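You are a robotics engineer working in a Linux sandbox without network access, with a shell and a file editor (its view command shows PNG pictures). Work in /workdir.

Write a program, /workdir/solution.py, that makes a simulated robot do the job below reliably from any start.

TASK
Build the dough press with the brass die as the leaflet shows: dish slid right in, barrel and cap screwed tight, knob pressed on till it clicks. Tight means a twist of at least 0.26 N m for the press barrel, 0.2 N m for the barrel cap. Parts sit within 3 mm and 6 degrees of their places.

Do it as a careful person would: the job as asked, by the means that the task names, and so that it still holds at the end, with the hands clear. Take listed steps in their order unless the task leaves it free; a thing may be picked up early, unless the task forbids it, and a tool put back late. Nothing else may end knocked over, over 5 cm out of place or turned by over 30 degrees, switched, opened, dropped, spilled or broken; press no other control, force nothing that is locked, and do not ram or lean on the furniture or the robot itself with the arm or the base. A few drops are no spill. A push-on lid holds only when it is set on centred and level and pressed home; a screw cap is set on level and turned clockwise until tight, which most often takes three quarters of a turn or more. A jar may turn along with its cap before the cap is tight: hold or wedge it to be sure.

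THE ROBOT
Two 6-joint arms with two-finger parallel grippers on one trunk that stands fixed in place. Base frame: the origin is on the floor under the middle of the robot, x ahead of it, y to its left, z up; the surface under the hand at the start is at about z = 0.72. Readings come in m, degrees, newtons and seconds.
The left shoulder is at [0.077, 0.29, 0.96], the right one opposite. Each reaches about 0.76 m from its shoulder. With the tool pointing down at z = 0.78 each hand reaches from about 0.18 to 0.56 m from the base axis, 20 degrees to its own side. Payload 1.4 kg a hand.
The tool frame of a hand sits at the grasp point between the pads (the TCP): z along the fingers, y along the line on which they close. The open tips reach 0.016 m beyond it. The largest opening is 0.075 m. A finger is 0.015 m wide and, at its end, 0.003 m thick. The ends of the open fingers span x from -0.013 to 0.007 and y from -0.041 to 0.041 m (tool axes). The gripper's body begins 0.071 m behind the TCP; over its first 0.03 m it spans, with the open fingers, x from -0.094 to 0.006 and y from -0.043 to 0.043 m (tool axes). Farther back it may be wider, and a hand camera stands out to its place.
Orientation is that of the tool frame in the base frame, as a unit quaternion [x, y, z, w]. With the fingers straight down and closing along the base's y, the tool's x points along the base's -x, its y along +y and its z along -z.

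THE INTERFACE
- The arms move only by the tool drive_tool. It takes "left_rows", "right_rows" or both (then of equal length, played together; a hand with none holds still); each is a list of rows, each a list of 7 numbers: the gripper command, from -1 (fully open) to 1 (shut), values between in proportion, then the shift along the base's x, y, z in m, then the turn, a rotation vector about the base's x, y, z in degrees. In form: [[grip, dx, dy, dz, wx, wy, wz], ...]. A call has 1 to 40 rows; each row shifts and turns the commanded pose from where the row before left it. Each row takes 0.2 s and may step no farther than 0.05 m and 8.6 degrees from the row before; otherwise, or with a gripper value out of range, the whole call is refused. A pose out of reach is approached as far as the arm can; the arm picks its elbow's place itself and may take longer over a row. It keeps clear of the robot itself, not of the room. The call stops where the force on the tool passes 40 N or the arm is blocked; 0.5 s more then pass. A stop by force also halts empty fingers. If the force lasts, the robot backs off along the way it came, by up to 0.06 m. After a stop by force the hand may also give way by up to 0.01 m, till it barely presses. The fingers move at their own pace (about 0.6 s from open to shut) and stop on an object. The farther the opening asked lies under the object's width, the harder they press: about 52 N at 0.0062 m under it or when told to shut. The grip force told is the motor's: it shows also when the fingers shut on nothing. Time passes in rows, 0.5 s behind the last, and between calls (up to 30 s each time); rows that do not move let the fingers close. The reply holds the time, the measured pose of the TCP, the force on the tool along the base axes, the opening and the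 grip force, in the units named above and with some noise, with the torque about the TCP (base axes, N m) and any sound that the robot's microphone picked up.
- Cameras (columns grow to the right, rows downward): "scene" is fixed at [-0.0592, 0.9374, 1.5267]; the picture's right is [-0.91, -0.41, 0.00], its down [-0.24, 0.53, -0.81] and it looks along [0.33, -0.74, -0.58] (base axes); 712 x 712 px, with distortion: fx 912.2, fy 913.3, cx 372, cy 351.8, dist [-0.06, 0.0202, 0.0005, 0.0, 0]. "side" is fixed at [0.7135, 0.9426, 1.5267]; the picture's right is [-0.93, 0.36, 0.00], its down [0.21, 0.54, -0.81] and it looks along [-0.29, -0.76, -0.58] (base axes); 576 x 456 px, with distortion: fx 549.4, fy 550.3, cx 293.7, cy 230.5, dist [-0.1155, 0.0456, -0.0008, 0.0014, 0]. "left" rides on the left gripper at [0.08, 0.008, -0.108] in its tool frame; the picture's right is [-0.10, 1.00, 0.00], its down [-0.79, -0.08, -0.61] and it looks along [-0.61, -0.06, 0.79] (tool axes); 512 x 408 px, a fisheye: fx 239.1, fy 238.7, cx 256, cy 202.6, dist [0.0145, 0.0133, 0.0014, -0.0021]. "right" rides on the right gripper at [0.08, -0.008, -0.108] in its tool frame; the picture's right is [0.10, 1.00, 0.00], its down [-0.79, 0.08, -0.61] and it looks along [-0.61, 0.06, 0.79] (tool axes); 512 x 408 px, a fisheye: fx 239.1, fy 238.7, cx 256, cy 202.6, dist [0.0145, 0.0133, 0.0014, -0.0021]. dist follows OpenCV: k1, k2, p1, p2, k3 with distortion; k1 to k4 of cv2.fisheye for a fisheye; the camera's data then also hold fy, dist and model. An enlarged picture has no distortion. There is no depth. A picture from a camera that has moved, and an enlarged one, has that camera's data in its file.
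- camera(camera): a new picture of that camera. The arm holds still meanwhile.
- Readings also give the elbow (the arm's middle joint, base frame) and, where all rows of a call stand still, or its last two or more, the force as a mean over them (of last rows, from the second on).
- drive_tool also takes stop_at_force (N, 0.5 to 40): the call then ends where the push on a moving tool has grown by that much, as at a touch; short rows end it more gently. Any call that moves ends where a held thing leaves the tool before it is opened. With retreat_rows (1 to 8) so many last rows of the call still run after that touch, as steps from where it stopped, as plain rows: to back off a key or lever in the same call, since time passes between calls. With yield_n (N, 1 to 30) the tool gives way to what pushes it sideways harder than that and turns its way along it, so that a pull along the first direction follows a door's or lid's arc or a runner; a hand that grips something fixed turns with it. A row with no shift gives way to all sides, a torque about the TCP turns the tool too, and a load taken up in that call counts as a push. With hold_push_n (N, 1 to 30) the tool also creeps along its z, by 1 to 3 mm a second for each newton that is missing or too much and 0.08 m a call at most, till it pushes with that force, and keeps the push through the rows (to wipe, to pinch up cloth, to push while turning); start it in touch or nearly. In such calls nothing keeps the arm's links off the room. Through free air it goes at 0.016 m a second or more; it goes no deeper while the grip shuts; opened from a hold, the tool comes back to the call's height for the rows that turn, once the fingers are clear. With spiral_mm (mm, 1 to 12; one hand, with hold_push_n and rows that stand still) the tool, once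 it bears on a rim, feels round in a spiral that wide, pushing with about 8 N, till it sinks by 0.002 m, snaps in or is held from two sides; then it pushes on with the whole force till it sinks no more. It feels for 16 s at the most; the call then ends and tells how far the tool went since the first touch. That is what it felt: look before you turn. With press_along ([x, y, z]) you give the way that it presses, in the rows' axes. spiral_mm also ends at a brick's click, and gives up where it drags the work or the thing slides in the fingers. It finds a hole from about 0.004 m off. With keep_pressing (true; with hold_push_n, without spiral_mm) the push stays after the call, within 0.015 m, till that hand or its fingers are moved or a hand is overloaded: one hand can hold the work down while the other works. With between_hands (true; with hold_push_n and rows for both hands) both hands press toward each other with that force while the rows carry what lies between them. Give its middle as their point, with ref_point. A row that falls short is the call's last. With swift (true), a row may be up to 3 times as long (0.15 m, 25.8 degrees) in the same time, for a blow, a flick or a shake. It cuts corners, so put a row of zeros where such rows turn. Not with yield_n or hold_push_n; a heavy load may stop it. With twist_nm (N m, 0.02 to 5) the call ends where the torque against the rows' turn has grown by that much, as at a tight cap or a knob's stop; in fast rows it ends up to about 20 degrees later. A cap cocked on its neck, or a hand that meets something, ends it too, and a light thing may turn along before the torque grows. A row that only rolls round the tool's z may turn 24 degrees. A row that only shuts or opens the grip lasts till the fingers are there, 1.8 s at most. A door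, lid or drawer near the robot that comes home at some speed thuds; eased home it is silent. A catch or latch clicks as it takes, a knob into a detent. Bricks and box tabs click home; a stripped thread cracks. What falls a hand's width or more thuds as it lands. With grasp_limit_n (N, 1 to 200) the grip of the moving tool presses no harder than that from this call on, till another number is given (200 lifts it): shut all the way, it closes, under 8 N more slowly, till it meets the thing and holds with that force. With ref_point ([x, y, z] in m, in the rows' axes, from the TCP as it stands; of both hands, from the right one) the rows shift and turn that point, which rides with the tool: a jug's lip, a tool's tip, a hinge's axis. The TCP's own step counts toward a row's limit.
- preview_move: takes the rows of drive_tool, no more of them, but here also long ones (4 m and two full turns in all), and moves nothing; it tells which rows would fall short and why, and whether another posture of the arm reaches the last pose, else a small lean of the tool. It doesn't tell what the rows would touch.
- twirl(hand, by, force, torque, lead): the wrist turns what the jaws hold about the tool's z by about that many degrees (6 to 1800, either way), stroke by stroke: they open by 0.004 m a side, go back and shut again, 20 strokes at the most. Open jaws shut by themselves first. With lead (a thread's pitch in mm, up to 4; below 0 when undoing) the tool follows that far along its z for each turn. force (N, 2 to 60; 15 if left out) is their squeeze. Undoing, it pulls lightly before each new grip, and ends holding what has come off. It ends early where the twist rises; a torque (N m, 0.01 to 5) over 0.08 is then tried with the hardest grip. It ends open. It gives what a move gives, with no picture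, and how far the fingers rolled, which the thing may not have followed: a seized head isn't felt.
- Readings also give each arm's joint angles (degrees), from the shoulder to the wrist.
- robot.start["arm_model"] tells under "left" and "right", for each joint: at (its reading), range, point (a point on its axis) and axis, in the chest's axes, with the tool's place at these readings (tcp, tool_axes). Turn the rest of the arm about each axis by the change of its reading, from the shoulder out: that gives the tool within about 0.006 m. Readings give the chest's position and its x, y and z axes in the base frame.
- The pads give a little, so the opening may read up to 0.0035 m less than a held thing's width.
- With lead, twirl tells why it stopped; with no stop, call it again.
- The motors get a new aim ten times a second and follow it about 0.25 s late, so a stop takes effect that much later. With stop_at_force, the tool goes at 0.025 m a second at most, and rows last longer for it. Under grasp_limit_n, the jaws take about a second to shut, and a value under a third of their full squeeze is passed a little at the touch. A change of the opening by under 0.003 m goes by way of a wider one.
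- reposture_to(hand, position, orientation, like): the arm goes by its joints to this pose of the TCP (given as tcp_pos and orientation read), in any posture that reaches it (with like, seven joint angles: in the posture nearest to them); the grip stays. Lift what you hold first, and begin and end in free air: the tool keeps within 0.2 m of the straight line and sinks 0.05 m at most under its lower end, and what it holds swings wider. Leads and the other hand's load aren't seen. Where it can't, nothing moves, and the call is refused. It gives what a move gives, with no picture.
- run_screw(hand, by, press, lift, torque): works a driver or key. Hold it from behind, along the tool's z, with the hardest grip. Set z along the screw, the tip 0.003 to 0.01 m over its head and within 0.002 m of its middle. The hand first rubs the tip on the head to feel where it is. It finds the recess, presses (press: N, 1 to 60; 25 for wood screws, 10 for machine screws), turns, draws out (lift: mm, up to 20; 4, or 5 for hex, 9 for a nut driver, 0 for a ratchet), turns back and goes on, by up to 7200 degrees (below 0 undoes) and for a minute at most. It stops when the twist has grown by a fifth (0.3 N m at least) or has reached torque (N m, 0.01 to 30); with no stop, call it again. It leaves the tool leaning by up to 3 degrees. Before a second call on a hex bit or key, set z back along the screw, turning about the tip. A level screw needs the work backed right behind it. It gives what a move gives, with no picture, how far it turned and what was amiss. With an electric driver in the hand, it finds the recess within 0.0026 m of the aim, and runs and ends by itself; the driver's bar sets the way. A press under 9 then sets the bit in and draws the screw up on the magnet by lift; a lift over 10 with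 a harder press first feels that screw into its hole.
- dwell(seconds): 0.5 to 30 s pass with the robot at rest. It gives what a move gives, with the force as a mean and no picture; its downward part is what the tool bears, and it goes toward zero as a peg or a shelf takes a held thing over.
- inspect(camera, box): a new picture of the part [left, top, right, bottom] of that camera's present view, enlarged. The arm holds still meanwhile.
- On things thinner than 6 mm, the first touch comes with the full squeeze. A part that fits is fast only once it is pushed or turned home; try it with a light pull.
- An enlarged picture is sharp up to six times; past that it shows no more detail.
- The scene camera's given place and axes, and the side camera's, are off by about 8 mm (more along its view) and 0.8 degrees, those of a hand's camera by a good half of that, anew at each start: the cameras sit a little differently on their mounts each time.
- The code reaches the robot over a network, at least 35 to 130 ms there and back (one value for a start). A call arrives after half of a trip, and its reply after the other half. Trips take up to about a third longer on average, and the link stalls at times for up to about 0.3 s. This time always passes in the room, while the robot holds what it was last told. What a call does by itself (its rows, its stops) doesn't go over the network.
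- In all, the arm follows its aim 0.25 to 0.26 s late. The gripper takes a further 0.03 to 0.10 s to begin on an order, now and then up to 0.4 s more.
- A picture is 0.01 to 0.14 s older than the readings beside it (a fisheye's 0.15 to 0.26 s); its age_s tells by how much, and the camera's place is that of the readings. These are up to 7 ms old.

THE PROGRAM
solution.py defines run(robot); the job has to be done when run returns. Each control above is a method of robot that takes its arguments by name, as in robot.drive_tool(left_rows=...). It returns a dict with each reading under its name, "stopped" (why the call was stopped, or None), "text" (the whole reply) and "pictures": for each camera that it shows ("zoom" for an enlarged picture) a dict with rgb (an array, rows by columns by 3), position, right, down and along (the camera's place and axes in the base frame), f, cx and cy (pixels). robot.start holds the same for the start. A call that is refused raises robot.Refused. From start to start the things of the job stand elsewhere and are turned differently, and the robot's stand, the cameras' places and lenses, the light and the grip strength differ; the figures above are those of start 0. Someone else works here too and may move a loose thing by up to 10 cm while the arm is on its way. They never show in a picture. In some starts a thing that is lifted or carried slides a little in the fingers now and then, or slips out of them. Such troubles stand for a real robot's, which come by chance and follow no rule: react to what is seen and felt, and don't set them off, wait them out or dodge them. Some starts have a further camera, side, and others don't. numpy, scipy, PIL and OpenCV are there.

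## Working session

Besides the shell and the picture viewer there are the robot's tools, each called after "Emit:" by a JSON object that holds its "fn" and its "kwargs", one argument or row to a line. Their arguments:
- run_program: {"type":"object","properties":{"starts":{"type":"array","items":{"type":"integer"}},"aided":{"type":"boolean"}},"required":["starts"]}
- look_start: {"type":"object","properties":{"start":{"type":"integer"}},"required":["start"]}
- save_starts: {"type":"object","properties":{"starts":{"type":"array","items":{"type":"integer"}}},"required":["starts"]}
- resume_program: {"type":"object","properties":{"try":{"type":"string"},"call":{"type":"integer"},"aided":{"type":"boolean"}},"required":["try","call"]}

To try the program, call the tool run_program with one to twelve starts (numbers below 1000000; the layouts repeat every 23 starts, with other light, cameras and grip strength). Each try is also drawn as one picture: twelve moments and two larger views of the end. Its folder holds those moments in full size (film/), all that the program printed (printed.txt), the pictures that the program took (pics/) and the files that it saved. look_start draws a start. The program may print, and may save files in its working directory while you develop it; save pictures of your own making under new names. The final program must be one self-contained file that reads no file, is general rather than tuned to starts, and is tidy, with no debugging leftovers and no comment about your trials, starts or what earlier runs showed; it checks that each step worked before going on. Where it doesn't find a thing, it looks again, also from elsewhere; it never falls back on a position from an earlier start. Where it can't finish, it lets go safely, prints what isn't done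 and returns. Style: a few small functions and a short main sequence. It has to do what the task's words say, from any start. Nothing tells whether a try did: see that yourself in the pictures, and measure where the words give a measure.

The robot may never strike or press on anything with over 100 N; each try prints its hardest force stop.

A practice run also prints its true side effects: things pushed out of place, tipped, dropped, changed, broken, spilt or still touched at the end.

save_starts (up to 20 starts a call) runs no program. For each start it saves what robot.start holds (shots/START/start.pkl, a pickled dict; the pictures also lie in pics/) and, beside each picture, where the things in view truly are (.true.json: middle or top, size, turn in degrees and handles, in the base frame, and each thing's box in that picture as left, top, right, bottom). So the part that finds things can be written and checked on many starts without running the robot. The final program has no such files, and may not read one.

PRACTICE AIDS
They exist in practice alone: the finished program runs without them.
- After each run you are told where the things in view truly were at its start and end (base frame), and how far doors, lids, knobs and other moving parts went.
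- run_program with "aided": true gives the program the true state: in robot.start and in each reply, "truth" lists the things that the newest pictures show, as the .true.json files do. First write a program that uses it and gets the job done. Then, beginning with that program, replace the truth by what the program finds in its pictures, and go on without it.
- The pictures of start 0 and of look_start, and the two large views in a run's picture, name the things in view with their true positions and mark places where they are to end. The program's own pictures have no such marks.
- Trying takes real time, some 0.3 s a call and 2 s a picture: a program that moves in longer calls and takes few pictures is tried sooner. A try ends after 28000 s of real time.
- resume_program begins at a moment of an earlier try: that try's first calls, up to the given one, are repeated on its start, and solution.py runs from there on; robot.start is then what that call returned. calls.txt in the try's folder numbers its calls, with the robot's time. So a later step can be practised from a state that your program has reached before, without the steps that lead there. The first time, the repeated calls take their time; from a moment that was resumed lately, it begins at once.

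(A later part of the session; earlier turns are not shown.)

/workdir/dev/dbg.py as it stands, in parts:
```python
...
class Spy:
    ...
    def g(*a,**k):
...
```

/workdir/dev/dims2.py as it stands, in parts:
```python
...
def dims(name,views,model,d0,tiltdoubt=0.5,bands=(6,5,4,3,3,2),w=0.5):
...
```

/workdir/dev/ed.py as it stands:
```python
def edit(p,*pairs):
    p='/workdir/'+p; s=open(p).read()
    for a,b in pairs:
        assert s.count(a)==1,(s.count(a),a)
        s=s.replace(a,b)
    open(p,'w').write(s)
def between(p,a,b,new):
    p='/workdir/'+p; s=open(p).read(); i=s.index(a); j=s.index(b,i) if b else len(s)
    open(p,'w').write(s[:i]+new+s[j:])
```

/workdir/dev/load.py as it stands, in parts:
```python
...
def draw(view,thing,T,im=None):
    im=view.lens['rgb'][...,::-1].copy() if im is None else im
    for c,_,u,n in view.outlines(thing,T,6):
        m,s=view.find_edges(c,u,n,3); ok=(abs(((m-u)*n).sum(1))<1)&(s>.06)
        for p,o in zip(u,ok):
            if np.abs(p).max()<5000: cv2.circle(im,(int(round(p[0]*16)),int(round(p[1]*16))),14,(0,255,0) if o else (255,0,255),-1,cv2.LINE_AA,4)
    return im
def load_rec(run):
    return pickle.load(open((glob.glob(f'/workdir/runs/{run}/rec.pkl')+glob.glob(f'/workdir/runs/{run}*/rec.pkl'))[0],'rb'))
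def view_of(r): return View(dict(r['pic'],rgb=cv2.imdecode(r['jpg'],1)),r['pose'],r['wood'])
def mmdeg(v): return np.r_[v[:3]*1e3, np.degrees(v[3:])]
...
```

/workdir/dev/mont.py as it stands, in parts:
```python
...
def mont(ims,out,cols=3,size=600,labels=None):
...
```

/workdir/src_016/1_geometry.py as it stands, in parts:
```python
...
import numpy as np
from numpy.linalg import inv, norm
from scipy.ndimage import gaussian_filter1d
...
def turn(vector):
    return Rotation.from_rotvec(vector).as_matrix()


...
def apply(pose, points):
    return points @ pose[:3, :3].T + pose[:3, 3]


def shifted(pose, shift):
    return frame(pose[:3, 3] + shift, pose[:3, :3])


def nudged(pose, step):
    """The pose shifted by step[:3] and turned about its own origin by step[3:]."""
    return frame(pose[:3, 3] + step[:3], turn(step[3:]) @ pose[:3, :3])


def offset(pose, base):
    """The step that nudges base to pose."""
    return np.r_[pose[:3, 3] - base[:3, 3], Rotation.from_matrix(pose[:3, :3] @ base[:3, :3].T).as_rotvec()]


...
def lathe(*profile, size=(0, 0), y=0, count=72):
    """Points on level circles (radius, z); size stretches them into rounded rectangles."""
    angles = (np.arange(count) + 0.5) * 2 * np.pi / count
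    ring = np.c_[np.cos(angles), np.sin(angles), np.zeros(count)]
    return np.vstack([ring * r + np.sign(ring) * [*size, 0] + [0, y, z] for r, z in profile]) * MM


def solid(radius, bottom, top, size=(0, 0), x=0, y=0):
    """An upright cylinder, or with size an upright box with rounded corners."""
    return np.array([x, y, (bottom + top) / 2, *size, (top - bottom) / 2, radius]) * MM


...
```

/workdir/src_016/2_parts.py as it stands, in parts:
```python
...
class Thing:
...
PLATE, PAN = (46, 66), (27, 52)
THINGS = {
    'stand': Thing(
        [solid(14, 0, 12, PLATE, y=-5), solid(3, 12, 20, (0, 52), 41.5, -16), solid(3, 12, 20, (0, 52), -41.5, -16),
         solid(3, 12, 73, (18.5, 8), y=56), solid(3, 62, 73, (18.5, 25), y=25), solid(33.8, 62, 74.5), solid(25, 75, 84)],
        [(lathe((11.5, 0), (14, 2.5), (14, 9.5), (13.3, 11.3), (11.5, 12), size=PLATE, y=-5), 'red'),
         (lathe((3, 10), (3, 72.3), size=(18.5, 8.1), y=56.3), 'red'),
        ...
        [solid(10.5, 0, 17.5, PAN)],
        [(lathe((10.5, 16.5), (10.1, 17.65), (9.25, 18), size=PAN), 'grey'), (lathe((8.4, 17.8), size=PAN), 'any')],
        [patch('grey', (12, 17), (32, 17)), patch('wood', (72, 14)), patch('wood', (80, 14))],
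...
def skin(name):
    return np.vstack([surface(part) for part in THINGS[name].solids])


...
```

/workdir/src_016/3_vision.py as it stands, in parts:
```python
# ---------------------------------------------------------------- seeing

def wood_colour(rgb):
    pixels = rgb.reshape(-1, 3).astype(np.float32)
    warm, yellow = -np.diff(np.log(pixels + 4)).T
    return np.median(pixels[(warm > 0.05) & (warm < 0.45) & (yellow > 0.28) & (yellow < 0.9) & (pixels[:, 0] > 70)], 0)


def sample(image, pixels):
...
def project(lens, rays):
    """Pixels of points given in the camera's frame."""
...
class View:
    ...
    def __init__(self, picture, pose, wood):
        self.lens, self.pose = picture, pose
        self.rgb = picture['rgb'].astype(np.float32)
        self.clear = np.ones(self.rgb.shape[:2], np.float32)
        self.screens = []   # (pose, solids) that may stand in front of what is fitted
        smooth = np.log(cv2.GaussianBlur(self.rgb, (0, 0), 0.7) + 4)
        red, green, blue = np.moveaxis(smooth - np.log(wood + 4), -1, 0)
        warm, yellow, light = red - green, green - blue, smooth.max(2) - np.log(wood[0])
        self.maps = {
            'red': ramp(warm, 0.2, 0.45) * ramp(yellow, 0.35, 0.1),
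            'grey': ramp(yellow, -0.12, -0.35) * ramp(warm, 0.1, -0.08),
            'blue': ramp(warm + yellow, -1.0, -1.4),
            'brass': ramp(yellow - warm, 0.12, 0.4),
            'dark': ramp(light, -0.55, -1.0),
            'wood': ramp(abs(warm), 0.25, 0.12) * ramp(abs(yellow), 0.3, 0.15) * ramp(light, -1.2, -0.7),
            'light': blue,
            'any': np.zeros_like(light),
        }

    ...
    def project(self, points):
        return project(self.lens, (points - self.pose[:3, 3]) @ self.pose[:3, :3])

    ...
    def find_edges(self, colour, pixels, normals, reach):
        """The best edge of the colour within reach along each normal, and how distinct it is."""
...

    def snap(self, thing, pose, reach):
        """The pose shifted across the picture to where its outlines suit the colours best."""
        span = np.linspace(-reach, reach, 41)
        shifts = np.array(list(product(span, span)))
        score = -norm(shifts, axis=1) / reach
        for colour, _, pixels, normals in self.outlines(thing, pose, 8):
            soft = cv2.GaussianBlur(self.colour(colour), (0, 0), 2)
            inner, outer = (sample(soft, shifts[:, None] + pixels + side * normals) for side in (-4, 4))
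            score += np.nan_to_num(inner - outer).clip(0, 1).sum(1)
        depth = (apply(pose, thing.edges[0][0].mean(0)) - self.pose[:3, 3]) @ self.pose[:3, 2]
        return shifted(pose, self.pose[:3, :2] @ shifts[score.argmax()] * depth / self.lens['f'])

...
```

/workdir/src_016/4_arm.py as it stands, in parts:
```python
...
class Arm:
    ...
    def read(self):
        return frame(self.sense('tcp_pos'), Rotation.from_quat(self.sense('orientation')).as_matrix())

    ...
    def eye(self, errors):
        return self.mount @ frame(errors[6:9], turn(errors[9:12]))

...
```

View /tmp/a.png

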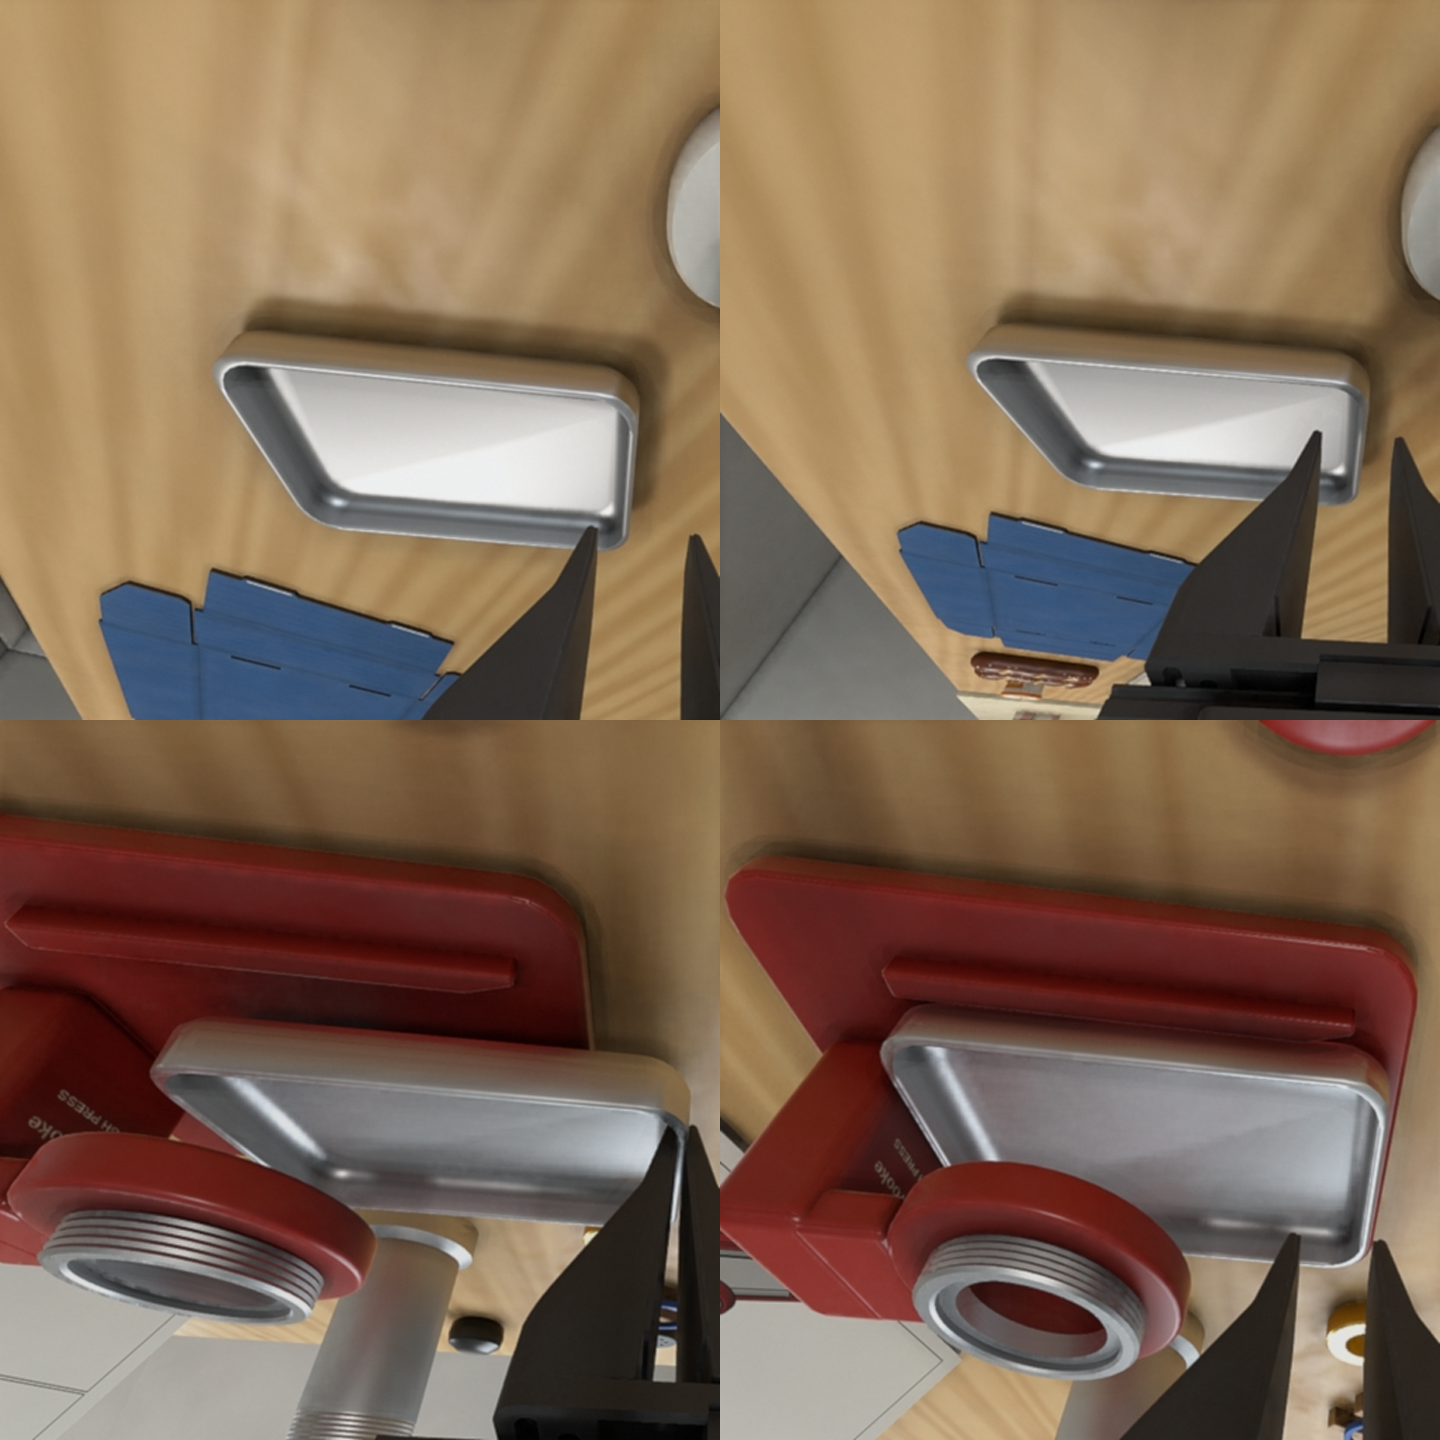

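```bash
cd /workdir && python3 - <<'EOF'
exec(open('/workdir/dev/ed.py').read())
between('src/3_vision.py','    def snap(self','\n\n# ---' if False else None,'''    def edge_maps(self, cell):
        """For eight directions, how much each cell of the picture stands out as an edge."""
        if cell not in self.cache:
            down, right = np.gradient(cv2.GaussianBlur(self.rgb, (0, 0), 0.9), axis=(0, 1))
            maps = []
            for angle in np.arange(8) * np.pi / 8:
                cos, sin = np.float32([np.cos(angle), np.sin(angle)])
                slope = (norm(right * cos + down * sin, axis=2) - 1.5 * norm(down * cos - right * sin, axis=2)).clip(0)
                edge = cv2.dilate(slope / (slope + 4) * self.clear, np.ones((cell | 1,) * 2))[::cell, ::cell]
                maps.append(cv2.GaussianBlur(edge, (0, 0), 0.6) - cv2.GaussianBlur(edge, (0, 0), 3))
            self.cache[cell] = np.array(maps)
        return self.cache[cell]

    def hunches(self, thing, guess, doubt, count):
        """Poses round the guess, each shifted across the picture to where it meets most edges: (score, pose)."""
        outlines = self.outlines(thing, guess, 8)
        if not outlines:
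            return []
        spots, _, normals = (np.concatenate(part) for part in list(zip(*outlines))[1:])
        depth = (apply(guess, spots.mean(0)) - self.pose[:3, 3]) @ self.pose[:3, 2]
        scale = self.lens['f'] / max(depth, 0.05)
        cell = int(np.clip(doubt[0] * scale / 6, 2, 5))
        maps = np.pad(self.edge_maps(cell), ((0, 0), (40, 40), (40, 40)))
        windows = sliding_window_view(maps, (41, 41), axis=(1, 2))
        directions = np.round(np.arctan2(normals[:, 1], normals[:, 0]) * 8 / np.pi).astype(int) % 8
        shifts = np.array(list(product(range(-20, 21), repeat=2)))[:, ::-1] @ self.pose[:3, :2].T * cell / scale
        found = []
        for step in SCATTER[:count] * doubt:
            pose = nudged(guess, step)
            x, y = np.round(self.project(apply(pose, spots)) / cell + 20).astype(int).clip(0, np.array(windows.shape[2:0:-1]) - 1).T
            scores = windows[directions, y, x].mean(0).ravel() - 0.001 * (((step[:3] + shifts) / doubt[:3]) ** 2).sum(1)
            found.append((scores.max(), shifted(pose, shifts[scores.argmax()])))
        return found

    def refine(self, thing, pose, guess, doubt):
        """Draws the outlines on to the nearest edges; returns the pose and the share of them that lies on one."""
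        prior = np.diag(doubt ** -2)
        for band in BANDS:
            found = [(spots, normals, *self.find_edges(colour, pixels, normals, band))
                     for colour, spots, pixels, normals in self.outlines(thing, pose)]
            if not found:
                return guess, 0
            spots, normals, marks, strength = map(np.concatenate, zip(*found))
            trust, scale = np.where(strength > 0.06, np.minimum(strength / 0.25, 1), 0), max(band / 8, 0.4)

            def misses(trial):
                return ((self.project(apply(trial, spots)) - marks) * normals).sum(1)

            for slack in (3, 1, 1, 1):
                miss = misses(pose)
                slopes = np.array([misses(nudged(pose, 1e-5 * axis)) - miss for axis in np.eye(6)]) / 1e-5
                weighted = slopes * trust / (1 + (miss / scale / slack) ** 2) / (4 * scale) ** 2
                pose = nudged(pose, -np.linalg.solve(weighted @ slopes.T + prior,
                                                     weighted @ miss + prior @ offset(pose, guess)))
        return pose, np.sum((abs(misses(pose)) < 1) & (trust > 0)) / max(len(spots), 60)

    def fit(self, thing, guess, doubt, count=300):
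        """Fits a thing's outlines, given a guess with a doubt for each shift and turn.

        Returns the pose and the share of the visible outlines that was found there.
        """
        doubt = np.array(doubt, float)
        hunches = sorted(self.hunches(thing, guess, doubt, count), key=lambda hunch: -hunch[0])
        fits = [self.refine(thing, start, guess, doubt) for start in [guess] + [pose for _, pose in hunches[:TOP]]]
        return max(fits, key=lambda fit: fit[1] - 0.004 * np.sum((offset(fit[0], guess) / doubt) ** 2))


''')
edit('src/3_vision.py',("        self.screens = []   # (pose, solids) that may stand in front of what is fitted\n","        self.screens = []   # (pose, solids) that may stand in front of what is fitted\n        self.cache = {}\n"),
("# ---------------------------------------------------------------- seeing\n\n","# ---------------------------------------------------------------- seeing\n\nSCATTER = np.random.default_rng(0).normal(size=(2000, 6))\nBANDS=(6,4,3,3)\nTOP=5\n\n\n"))
edit('src/1_geometry.py',("from numpy.linalg","from numpy.lib.stride_tricks import sliding_window_view\nfrom numpy.linalg"))
edit('src/2_parts.py',("[(lathe((10.5, 16.5), (10.1, 17.65), (9.25, 18), size=PAN), 'grey'), (lathe((8.4, 17.8), size=PAN), 'any')]","[(lathe((9, 0), (10.5, 1.5), (10.5, 16.5), (10.1, 17.65), (9.25, 18), size=PAN), 'any'), (lathe((8.4, 17.8), size=PAN), 'any')]"))
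EOF
cat > dev/evalfit.py <<'EOF'
# evalfit.py RUNPREFIX names  -> refits the recorded close-up fits, and compares
exec(open('/workdir/dev/load.py').read())
import time
def items(prefix,names,tags=('take','put_on','slide_dish','check_home','search_press')):
    for d in sorted(glob.glob(f'/workdir/runs/{prefix}*')):
        R=load_rec(os.path.basename(d))
        for i,r in enumerate(R):
            if not r['tag'].startswith(tags): continue
            for f in r['fits']:
                if f['name'] in names: yield d.split('start')[1]+':'+str(i),r,f
def setup(r,f):
    v=view_of(r); v.clear=np.unpackbits(f['clear'])[:v.clear.size].reshape(v.clear.shape).astype(np.float32)
    th=THINGS.get(f['name']) or Thing(*f['thing'])
    if f.get('screens'): v.screens=f['screens']
    elif f['name']!='press':
        p=[g for g in r['fits'] if g['name']=='press']
        if p: v.screens=[(p[0]['out'][0],p[0]['thing'][0])]
    return v,th
if __name__=='__main__':
  for name in sys.argv[2].split(','):
    rows=[];t0=time.time();notes=[]
    for key,r,f in items(sys.argv[1],[name]):
        v,th=setup(r,f); p,s=v.fit(th,f['guess'],f['doubt']); d=mmdeg(offset(p,f['out'][0]))
        rows.append((f['out'][1],s))
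        if s<.6 or abs(s-f['out'][1])>.08 or norm(d[:3])>1.5: notes.append(f"{key} {f['out'][1]*100:.0f}>{s*100:.0f} d{norm(d[:3]):.0f}")
    rows=np.array(rows)
    if len(rows): print(name,len(rows),'old %.2f new %.2f'%tuple(rows.mean(0)),'%.2fs'%((time.time()-t0)/len(rows)),' | '.join(notes))
EOF
export OMP_NUM_THREADS=1; (python3 dev/evalfit.py 016 die,gasket,barrel,plunger,cap > /tmp/o1 &  python3 dev/evalfit.py 016 press,dish > /tmp/o2; wait; cat /tmp/o1 /tmp/o2)
```

```text
die 46 old 0.87 new 0.92 0.29s 4:49 35>88 d2 | 4:52 37>86 d2 | 4:55 35>88 d3 | 4:58 38>86 d2
gasket 38 old 0.89 new 0.88 0.26s 3:51 93>80 d0 | 5:78 90>76 d0 | 6:52 88>74 d0 | 7:54 91>78 d0 | 8:49 90>77 d0
barrel 32 old 0.79 new 0.80 0.37s 3:54 10>17 d6 | 3:55 23>21 d16 | 3:56 22>31 d5 | 3:90 29>34 d12 | 3:124 28>33 d10
plunger 42 old 0.74 new 0.80 0.29s 2:60 42>43 d0 | 2:61 26>32 d5 | 5:87 24>80 d1 | 5:90 21>81 d2 | 5:91 11>25 d18 | 5:96 30>80 d2 | 5:100 23>90 d6 | 5:104 22>90 d5 | 6:64 95>36 d4 | 7:66 80>42 d4 | 8:59 19>92 d7 | 8:65 83>33 d3
cap 53 old 0.86 new 0.81 0.25s 6:71 13>42 d9 | 6:75 19>20 d1 | 6:109 21>24 d7 | 6:143 19>25 d5 | 7:75 94>86 d0 | 7:76 96>87 d0 | 7:87 88>79 d0 | 7:88 93>84 d0 | 8:71 96>87 d0 | 8:72 95>87 d0 | 8:73 93>85 d0 | 8:75 97>88 d0 | 8:77 98>89 d0 | 8:78 91>82 d0 | 8:79 96>87 d0 | 8:83 95>86 d0 | 8:85 97>87 d0 | 8:86 90>81 d0 | 8:87 97>87 d0
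press 95 old 0.79 new 0.82 0.45s 1:34 72>87 d6 | 1:36 82>87 d2 | 1:40 57>73 d2 | 1:44 32>35 d3 | 1:50 82>99 d1 | 1:51 43>94 d2 | 2:72 16>21 d17 | 4:36 59>79 d2 | 5:56 62>77 d1 | 7:63 47>89 d2 | 7:69 64>88 d1 | 7:70 61>92 d1
dish 81 old 0.62 new 0.67 0.25s 1:31 53>63 d1 | 1:32 60>69 d1 | 1:33 67>69 d3 | 1:34 48>57 d1 | 1:35 73>56 d1 | 1:36 75>48 d1 | 1:38 56>52 d1 | 1:39 60>73 d1 | 1:40 69>69 d2 | 1:41 45>58 d1 | 1:42 61>58 d10 | 1:43 61>71 d2 | 1:48 61>69 d1 | 1:49 83>83 d2 | 1:50 61>60 d4 | 1:51 63>75 d7 | 1:52 82>89 d5 | 1:53 76>84 d6 | 1:54 77>73 d4 | 1:56 82>81 d2 | 1:57 55>68 d1 | 1:58 67>75 d5 | 1:59 74>78 d6 | 1:60 75>73 d7 | 2:37 73>69 d4 | 2:39 66>61 d4 | 2:40 59>72 d8 | 3:37 52>77 d8 | 3:38 54>81 d3 | 3:39 58>48 d0 | 4:31 62>80 d6 | 4:32 78>69 d19 | 4:33 77>83 d2 | 4:34 62>77 d8 | 4:35 57>67 d6 | 4:36 56>67 d6 | 4:37 55>78 d6 | 4:38 62>73 d1 | 4:39 61>73 d1 | 4:40 61>59 d6 | 4:41 59>67 d16 | 4:42 77>58 d0 | 5:38 65>65 d2 | 5:39 53>59 d2 | 5:40 56>68 d5 | 5:41 48>65 d5 | 5:42 43>58 d2 | 5:43 41>50 d10 | 5:44 34>36 d4 | 5:53 67>58 d2 | 5:54 53>60 d1 | 5:55 65>64 d9 | 5:56 52>72 d6 | 5:57 51>71 d7 | 5:58 63>58 d0 | 6:33 57>67 d1 | 6:34 52>72 d1 | 6:35 37>72 d11 | 6:36 59>76 d1 | 6:37 48>73 d1 | 6:38 58>65 d6 | 6:39 56>61 d6 | 6:40 50>45 d0 | 7:38 69>72 d2 | 7:39 69>75 d2 | 7:40 70>59 d0 | 7:41 60>74 d8 | 7:42 55>69 d2 | 8:33 59>66 d2 | 8:34 64>73 d1 | 8:35 67>73 d2 | 8:36 47>66 d6 | 8:37 61>51 d1
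```

```bash
cd /workdir && cat dev/dims2.py; python3 - <<'EOF'
import json,glob
for t in json.load(open(glob.glob('/workdir/shots/0/pics/*scene*.true.json')[0]))['things']:
    print({k:v for k,v in t.items() if k!='box'})
EOF
```

```text
# joint fit of a thing's dimensions over several views
exec(open('/workdir/dev/load.py').read())
RECS={}
def rec(run,i):
    if run not in RECS: RECS[run]=load_rec(run)
    return RECS[run][i]
def truepose(r,name):
    t=r['truth'][name]; return frame([*t['centre'][:2],t['foot_top_z'][0]],spin(t['yaw']))
def dims(name,views,model,d0,tiltdoubt=0.5,bands=(6,5,4,3,3,2),w=0.5):
    keys=list(d0); d0=np.array([d0[k] for k in keys],float); dd=d0.copy(); M=lambda x:model(**dict(zip(keys,x)))
    V=[v for v,_ in views]; G=[g for _,g in views]; D=np.array(doubt(6,6,tiltdoubt,1))
    Ts=[v.fit(M(d0),g,D,60)[0] for v,g in views]; X=np.zeros((len(V),6))
    for W in bands:
        obs=[]; th=M(dd)
        for j,v in enumerate(V):
            T=nudged(Ts[j],X[j])
            for m,(P,c) in enumerate(th.edges):
                q,u,n=v.outline(P,T,th.solids)
                if not len(q): continue
                k=np.linalg.norm(q[:,None]-P[None],axis=2).argmin(1); mk,s=v.find_edges(c,u,n,W); ok=s>.08
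                obs.append((j,m,k[ok],(q-P[k])[ok],n[ok],mk[ok]))
        def res(z):
            Mm=M(z[:len(dd)]).edges; x=z[len(dd):].reshape(-1,6); TT=[nudged(Ts[j],x[j]) for j in range(len(V))]
            return np.concatenate([((V[j].project(apply(TT[j],Mm[m][0][k]+o))-u)*n).sum(1) for j,m,k,o,n,u in obs]+[(z[:len(dd)]-d0)*w]+[offset(T,g)/D for T,g in zip(TT,G)])
        s=least_squares(res,np.r_[dd,X.ravel()],loss='cauchy',f_scale=W/5,x_scale=np.r_[np.ones(len(dd)),np.tile([1e-3]*3+[.01]*3,len(V))],max_nfev=8); dd=s.x[:len(dd)]; X=s.x[len(dd):].reshape(-1,6)
    print(name,np.median(abs(s.fun)).round(2),dict(zip(keys,dd.round(2).tolist())))
    ims=[]
    for j,v in enumerate(V):
        T,sh=v.fit(M(dd),G[j],D,60); e=T[:3,3]-G[j][:3,3]; al=unit(T[:3,3]-v.pose[:3,3])
        print('  share %.2f depth err %.1f of %.0f'%(sh,e@al*1e3,norm(T[:3,3]-v.pose[:3,3])*1e3),mmdeg(offset(T,G[j]))[:5]); ims.append(draw(v,M(dd),T))
    return ims
def vs(name,run,*idx): return [(view_of(rec(run,i)),truepose(rec(run,i),name)) for i in idx]
def fs(run,*idx,k=0):
    out=[]
    for i in idx:
        r=rec(run,i); v=view_of(r); f=r['fits'][k]; v.clear=np.unpackbits(f['clear'])[:v.clear.size].reshape(v.clear.shape).astype(np.float32); out.append((v,f['out'][0]))
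    return out
def zooms(name,*ks):
    out=[]
    for k in ks:
        run=f'013_start{k}'; rec(run,0)
        out+=[x for i,r in enumerate(RECS[run]) if r['tag']=='zoom '+name for x in fs(run,i)][:1]
    return out
def tune(name,V,model,d,steps=(.6,.3),D=None,rounds=2):
    D=D or doubt(4,4,.7,2)
    def sc(d):
        th=model(**d); return np.mean([v.fit(th,g,D,15)[1] for v,g in V])
    best=sc(d); print(name,'start %.3f'%best)
    for st in steps:
        for _ in range(rounds):
            imp=False
            for k in d:
                for sg in (1,-1):
                    t=dict(d); t[k]=round(d[k]+sg*st,2); s=sc(t)
                    if s>best+.002: best,d,imp=s,t,True; break
            if not imp: break
    print(name,'%.3f'%best,d); th=model(**d); ims=[]
    for v,g in V:
        T,s=v.fit(th,g,D,15); print('   %.2f'%s,mmdeg(offset(T,g))[:5].round(1)); ims.append(draw(v,th,T))
    return ims
def fs2(run,*idx):
    out=[]
    for i in idx:
        r=rec(run,i); v=view_of(r); f=r['fits'][-1]; v.clear=np.unpackbits(f['clear'])[:v.clear.size].reshape(v.clear.shape).astype(np.float32)
        T=f['out'][0]
        if f['name']=='other': T=T@frame(f['thing'][0][0][:3]-THINGS['stand'].solids[0][:3])
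        out.append((v,T))
    return out
def lift(th,z): return [p+np.r_[0,5*MM,z*MM,0,0,0,0] for p in th.solids],[(p+[0,5*MM,z*MM],c) for p,c in th.edges]
{'name': 'press stand', 'centre': [0.41, 0.062, 0.762], 'size': [0.12, 0.16, 0.085], 'yaw': -89.0, 'tilt': 0, 'foot_top_z': [0.72, 0.805]}
{'name': 'catch dish', 'centre': [0.378, -0.179, 0.729], 'size': [0.075, 0.125, 0.018], 'yaw': -71.0, 'tilt': 0, 'foot_top_z': [0.72, 0.738]}
{'name': 'stick die', 'centre': [0.332, 0.186, 0.726], 'size': [0.04, 0.04, 0.012], 'yaw': -84.0, 'tilt': 0, 'foot_top_z': [0.72, 0.732]}
{'name': 'press gasket', 'centre': [0.314, 0.278, 0.734], 'size': [0.05, 0.05, 0.004], 'yaw': -88.0, 'tilt': 0, 'foot_top_z': [0.732, 0.736]}
{'name': 'press plunger', 'centre': [0.485, -0.315, 0.787], 'size': [0.04, 0.04, 0.135], 'yaw': 14.0, 'tilt': 0, 'foot_top_z': [0.72, 0.855]}
{'name': 'press barrel', 'centre': [0.429, 0.187, 0.774], 'size': [0.058, 0.058, 0.108], 'yaw': 23.0, 'tilt': 0, 'foot_top_z': [0.72, 0.828]}
{'name': 'barrel cap', 'centre': [0.339, -0.072, 0.728], 'size': [0.055, 0.055, 0.017], 'yaw': 1.0, 'tilt': 0, 'foot_top_z': [0.72, 0.737]}
{'name': 'palm knob', 'centre': [0.447, 0.324, 0.732], 'size': [0.042, 0.042, 0.024], 'yaw': 130.0, 'tilt': 0, 'foot_top_z': [0.72, 0.744]}
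{'name': 'gasket rest', 'centre': [0.314, 0.278, 0.726], 'size': [0.034, 0.062, 0.012], 'yaw': -88.0, 'tilt': 0, 'foot_top_z': [0.72, 0.732]}
{'name': 'blue tray left inner wall', 'centre': [0.42, -0.388, 0.721], 'handles': [[0.42, -0.373, 0.721]], 'moves': 'turns', 'axis': [1.0, 0.0, 0.0], 'pivot': [0.42, -0.412, 0.721], 'now': 0.0, 'shut_open': [90.0, 0.0]}
{'name': 'noodle die', 'centre': [0.34, 0.345, 0.726], 'size': [0.04, 0.04, 0.012], 'yaw': -90.0, 'tilt': 0, 'foot_top_z': [0.72, 0.732]}
{'name': 'blue tray left wall top', 'centre': [0.42, -0.415, 0.721], 'moves': 'turns', 'axis': [1.0, 0.0, 0.0], 'pivot': [0.42, -0.419, 0.721], 'now': 0.0, 'shut_open': [90.0, 0.0]}
{'name': 'blue tray left front ear', 'centre': [0.331, -0.441, 0.721], 'handles': [[0.335, -0.416, 0.721]], 'moves': 'turns', 'axis': [1.0, 0.0, 0.0], 'pivot': [0.329, -0.47, 0.721], 'now': 0.0, 'shut_open': [90.0, 0.0]}
{'name': 'blue tray left outer wall', 'centre': [0.42, -0.443, 0.721], 'moves': 'turns', 'axis': [1.0, 0.0, 0.0], 'pivot': [0.42, -0.467, 0.721], 'now': 0.0, 'shut_open': [90.0, 0.0]}
{'name': 'leaflet', 'centre': [0.659, 0.001, 0.853], 'size': [0.42, 0.193, 0.265], 'yaw': -99.0, 'tilt': 0, 'foot_top_z': [0.72, 0.985]}
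{'name': 'egg', 'centre': [0.707, -0.103, 1.076], 'size': [0.043, 0.043, 0.057], 'yaw': 17.0, 'tilt': 94, 'foot_top_z': [1.046, 1.106]}
```

```bash
cd /workdir && cat > dev/t.py <<'EOF'
exec(open('/workdir/dev/evalfit.py').read().split("if __name__")[0])
keys=['1:36','1:51','2:40','4:32','4:41','5:58','6:35','6:40','7:41']
ims=[];lab=[]
for key,r,f in items('016',['dish']):
    if key in keys:
        v,th=setup(r,f); p,s=v.fit(th,f['guess'],f['doubt']); im=draw(v,th,p)
        u=v.project(apply(p,skin('dish'))); c=(u.min(0)+u.max(0))/2; h=np.ptp(u,axis=0).max()/2+15
        x0,y0=(c-h).clip(0).astype(int); ims.append(im[y0:y0+int(2*h),x0:x0+int(2*h)]); lab.append(f'{key} {s:.2f} '+str(mmdeg(offset(p,f['guess'])).round()))
mont(ims,'/tmp/a.png',3,560,lab)
EOF
python3 dev/t.py
```

```text
(no output)
```

View /tmp/a.png

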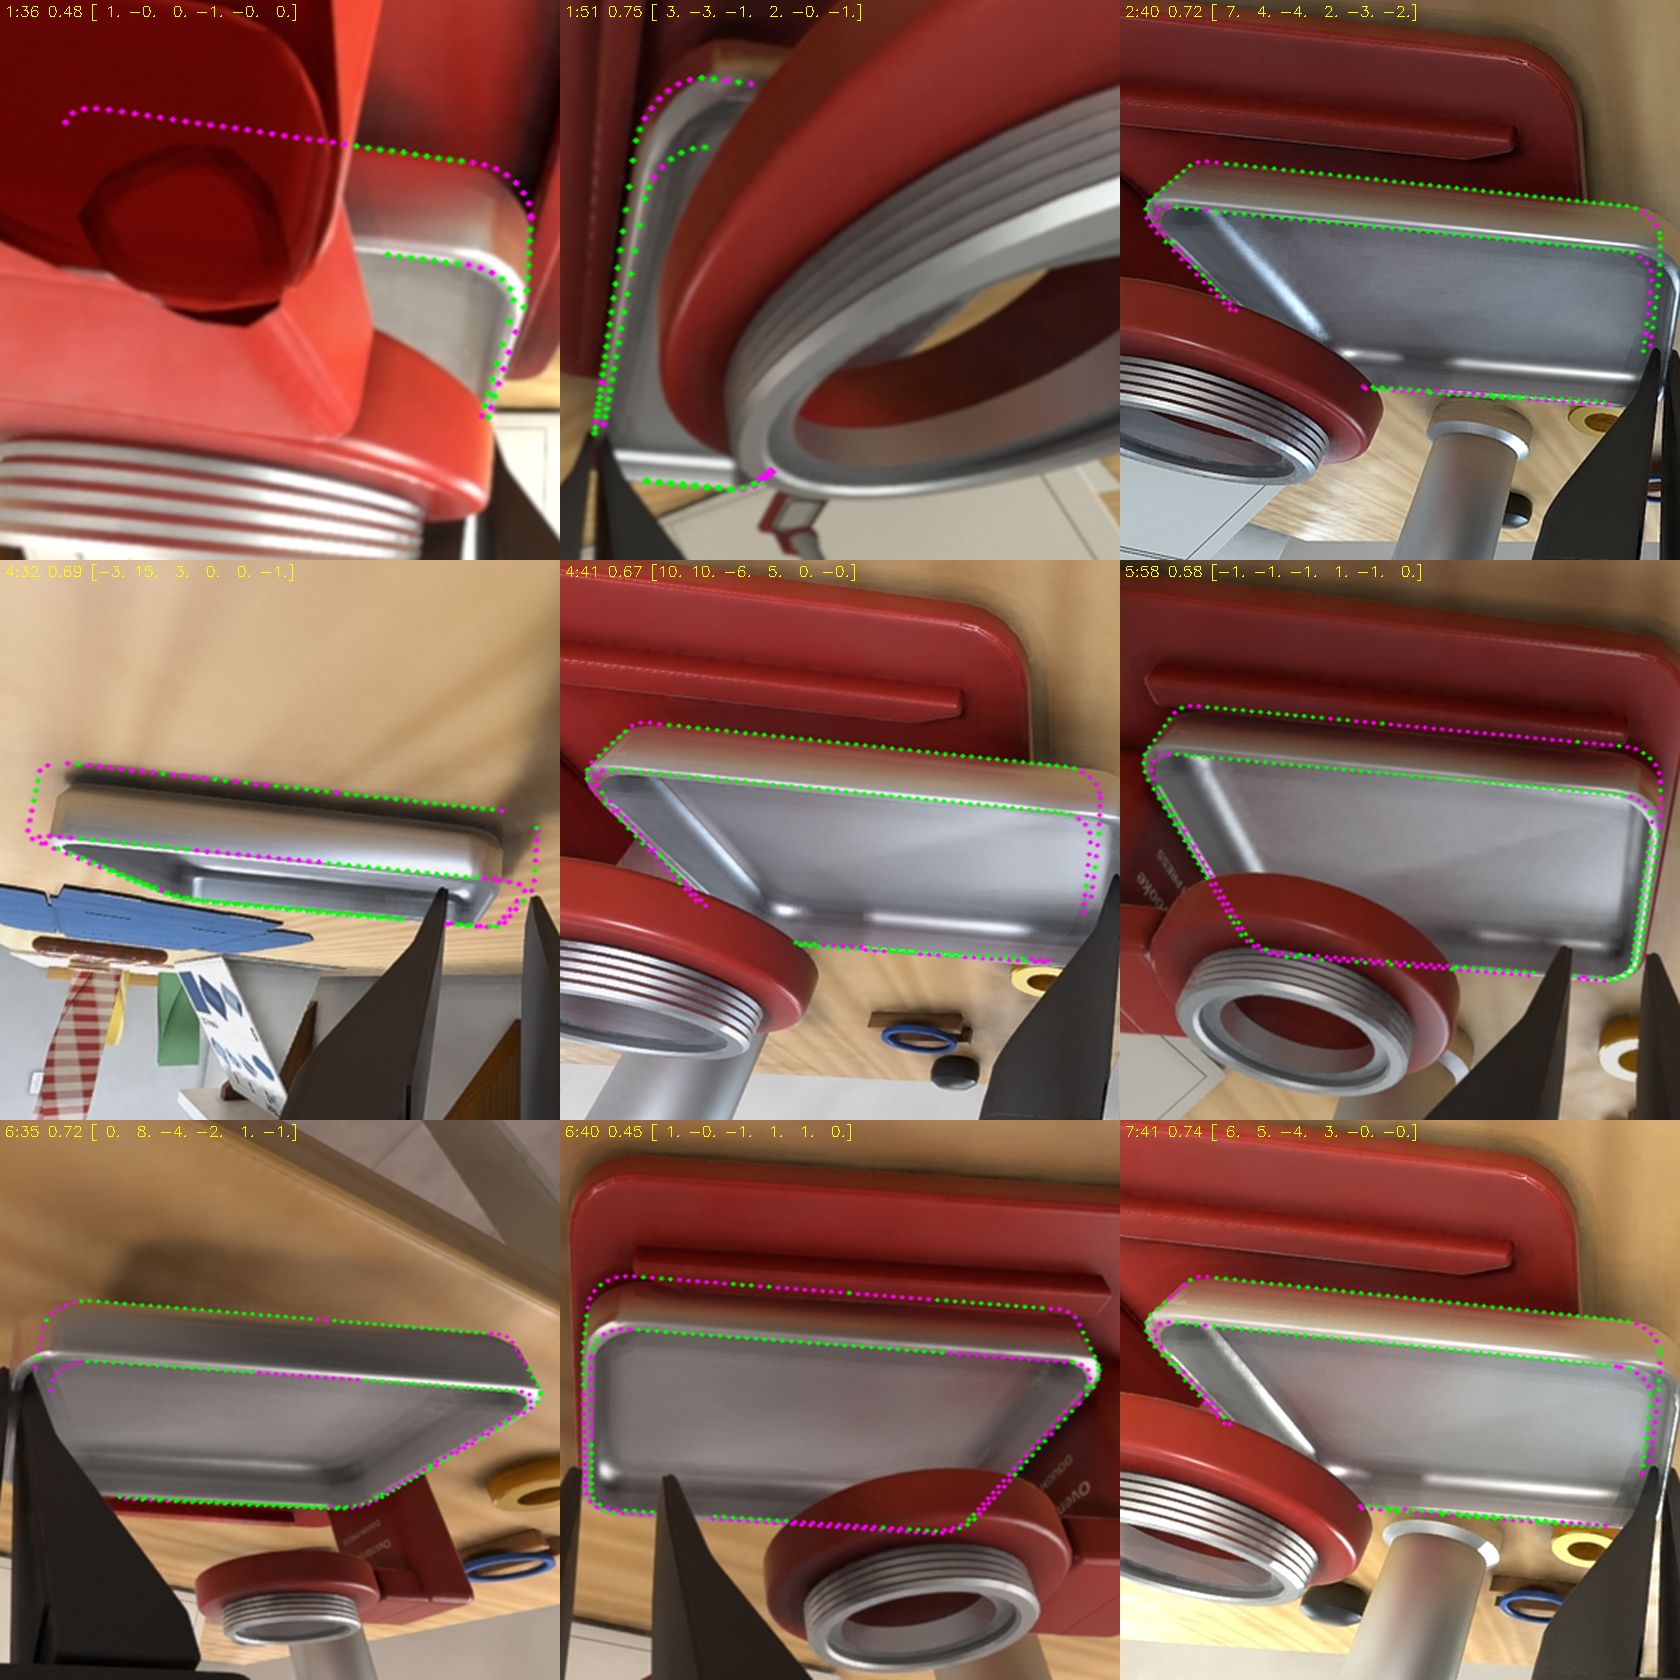

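```bash
cd /workdir && cat > dev/t.py <<'EOF'
exec(open('/workdir/dev/evalfit.py').read().split("if __name__")[0])
exec(open('/workdir/dev/dims2.py').read().split('\n',2)[2].replace("v.fit(M(d0),g,D,60)","v.refine(M(d0),g,g,D)").replace("v.fit(M(dd),G[j],D,60)","v.fit(M(dd),G[j],D)").replace('doubt(6,6,tiltdoubt,1)','doubt(4,4,tiltdoubt,2)'))
keys=['2:37','2:38','2:39','2:40','4:38','4:39','4:41','5:38','5:39','5:53','5:55','5:56','6:33','6:34','6:36','6:38','7:38','7:39','7:41','8:33','8:34','8:35','3:37','3:38','1:31','1:32','1:48']
V=[(setup(r,f)[0],f['out'][0]) for key,r,f in items('016',['dish']) if key in keys]
def model(a,b,r,zb,zt,ri,zi,rt):
    return Thing([solid(r-.3,2,17.3,(a,b))],[(lathe((r-3,zb-2.2),(r-.9,zb-1.3),(r,zb+.8),(r,zt-1.5),(r-.4,zt-.35),(rt,zt),size=(a,b)),'any'),(lathe((ri,zi),size=(a,b)),'any')])
ims=dims('dish',V,model,dict(a=27,b=52,r=10.5,zb=3,zt=18,ri=8.4,zi=17.8,rt=9.25),tiltdoubt=3,w=1.0,bands=(6,5,4,3,3))
mont([ims[i] for i in (1,3,6,8,12,14,18,22,25)],'/tmp/a.png',3,512,['']*9)
EOF
time python3 dev/t.py
```

```text
dish 0.34 {'a': 24.0, 'b': 49.71, 'r': 13.11, 'zb': 3.67, 'zt': 17.36, 'ri': 11.41, 'zi': 17.89, 'rt': 11.48}
  share 0.75 depth err -0.5 of 167 [-0.8   0.54 -0.11  0.41  0.37]
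  share 0.83 depth err -0.3 of 142 [-0.31 -0.49  0.11 -1.51  0.11]
  share 0.69 depth err -1.3 of 141 [-0.72 -0.93  0.84  1.15  0.99]
  share 0.86 depth err -0.8 of 205 [ 0.02  1.1   0.21  1.34 -0.24]
  share 0.87 depth err 1.1 of 168 [-0.31 -0.13 -1.26  0.91  0.12]
  share 0.75 depth err 0.4 of 157 [ 0.24 -0.43 -0.84  0.11 -1.23]
  share 0.85 depth err -2.0 of 156 [-0.56 -1.95  0.96 -0.28  0.82]
  share 0.86 depth err -2.3 of 173 [-2.5  -0.72  0.36 -0.06  0.91]
  share 0.89 depth err -4.2 of 171 [-3.37 -1.41  2.09 -1.31 -0.31]
  share 0.85 depth err 1.6 of 217 [ 0.1   1.07 -1.17  2.52  0.89]
  share 0.83 depth err 1.2 of 172 [ 0.19  1.13 -0.58  2.1   0.86]
  share 0.80 depth err 1.8 of 159 [-0.01  1.14 -1.53  1.93  0.02]
  share 0.84 depth err 0.3 of 220 [ 0.42 -0.41 -0.01 -0.83 -1.85]
  share 0.78 depth err 2.2 of 190 [ 0.55 -2.   -1.02 -1.21 -1.03]
  share 0.83 depth err 0.3 of 219 [ 0.4  -0.41 -0.03 -0.88 -1.78]
  share 0.72 depth err 0.9 of 176 [ 1.93  0.25 -0.26  1.03  0.86]
  share 0.80 depth err -1.7 of 176 [ 0.13 -2.05  0.29 -0.62  0.29]
  share 0.80 depth err -0.4 of 208 [-0.92  1.    0.08 -0.32  0.57]
  share 0.76 depth err 0.1 of 179 [ 0.06  0.71  0.26 -1.26 -1.42]
  share 0.87 depth err 0.6 of 213 [-0.33  0.25 -0.92 -0.84 -0.74]
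  share 0.80 depth err 1.4 of 165 [-0.14  1.5  -1.    0.32 -2.93]
  share 0.85 depth err 1.3 of 203 [ 0.31 -0.92 -0.98 -0.56 -0.08]
  share 0.86 depth err 0.5 of 174 [ 0.27 -0.11 -0.39  0.2  -0.34]
  share 0.87 depth err -1.1 of 160 [ 0.2  -1.68  0.01 -1.14 -0.07]
  share 0.86 depth err 2.7 of 225 [ 1.03  1.57 -2.05  0.1  -0.16]
  share 0.67 depth err 0.8 of 192 [ 0.75  0.31 -0.2   0.53 -0.91]
  share 0.79 depth err -4.8 of 176 [-1.07 -4.13  2.33 -0.5   0.47]
real	0m32.410s
user	0m40.299s
sys	0m0.424s
```

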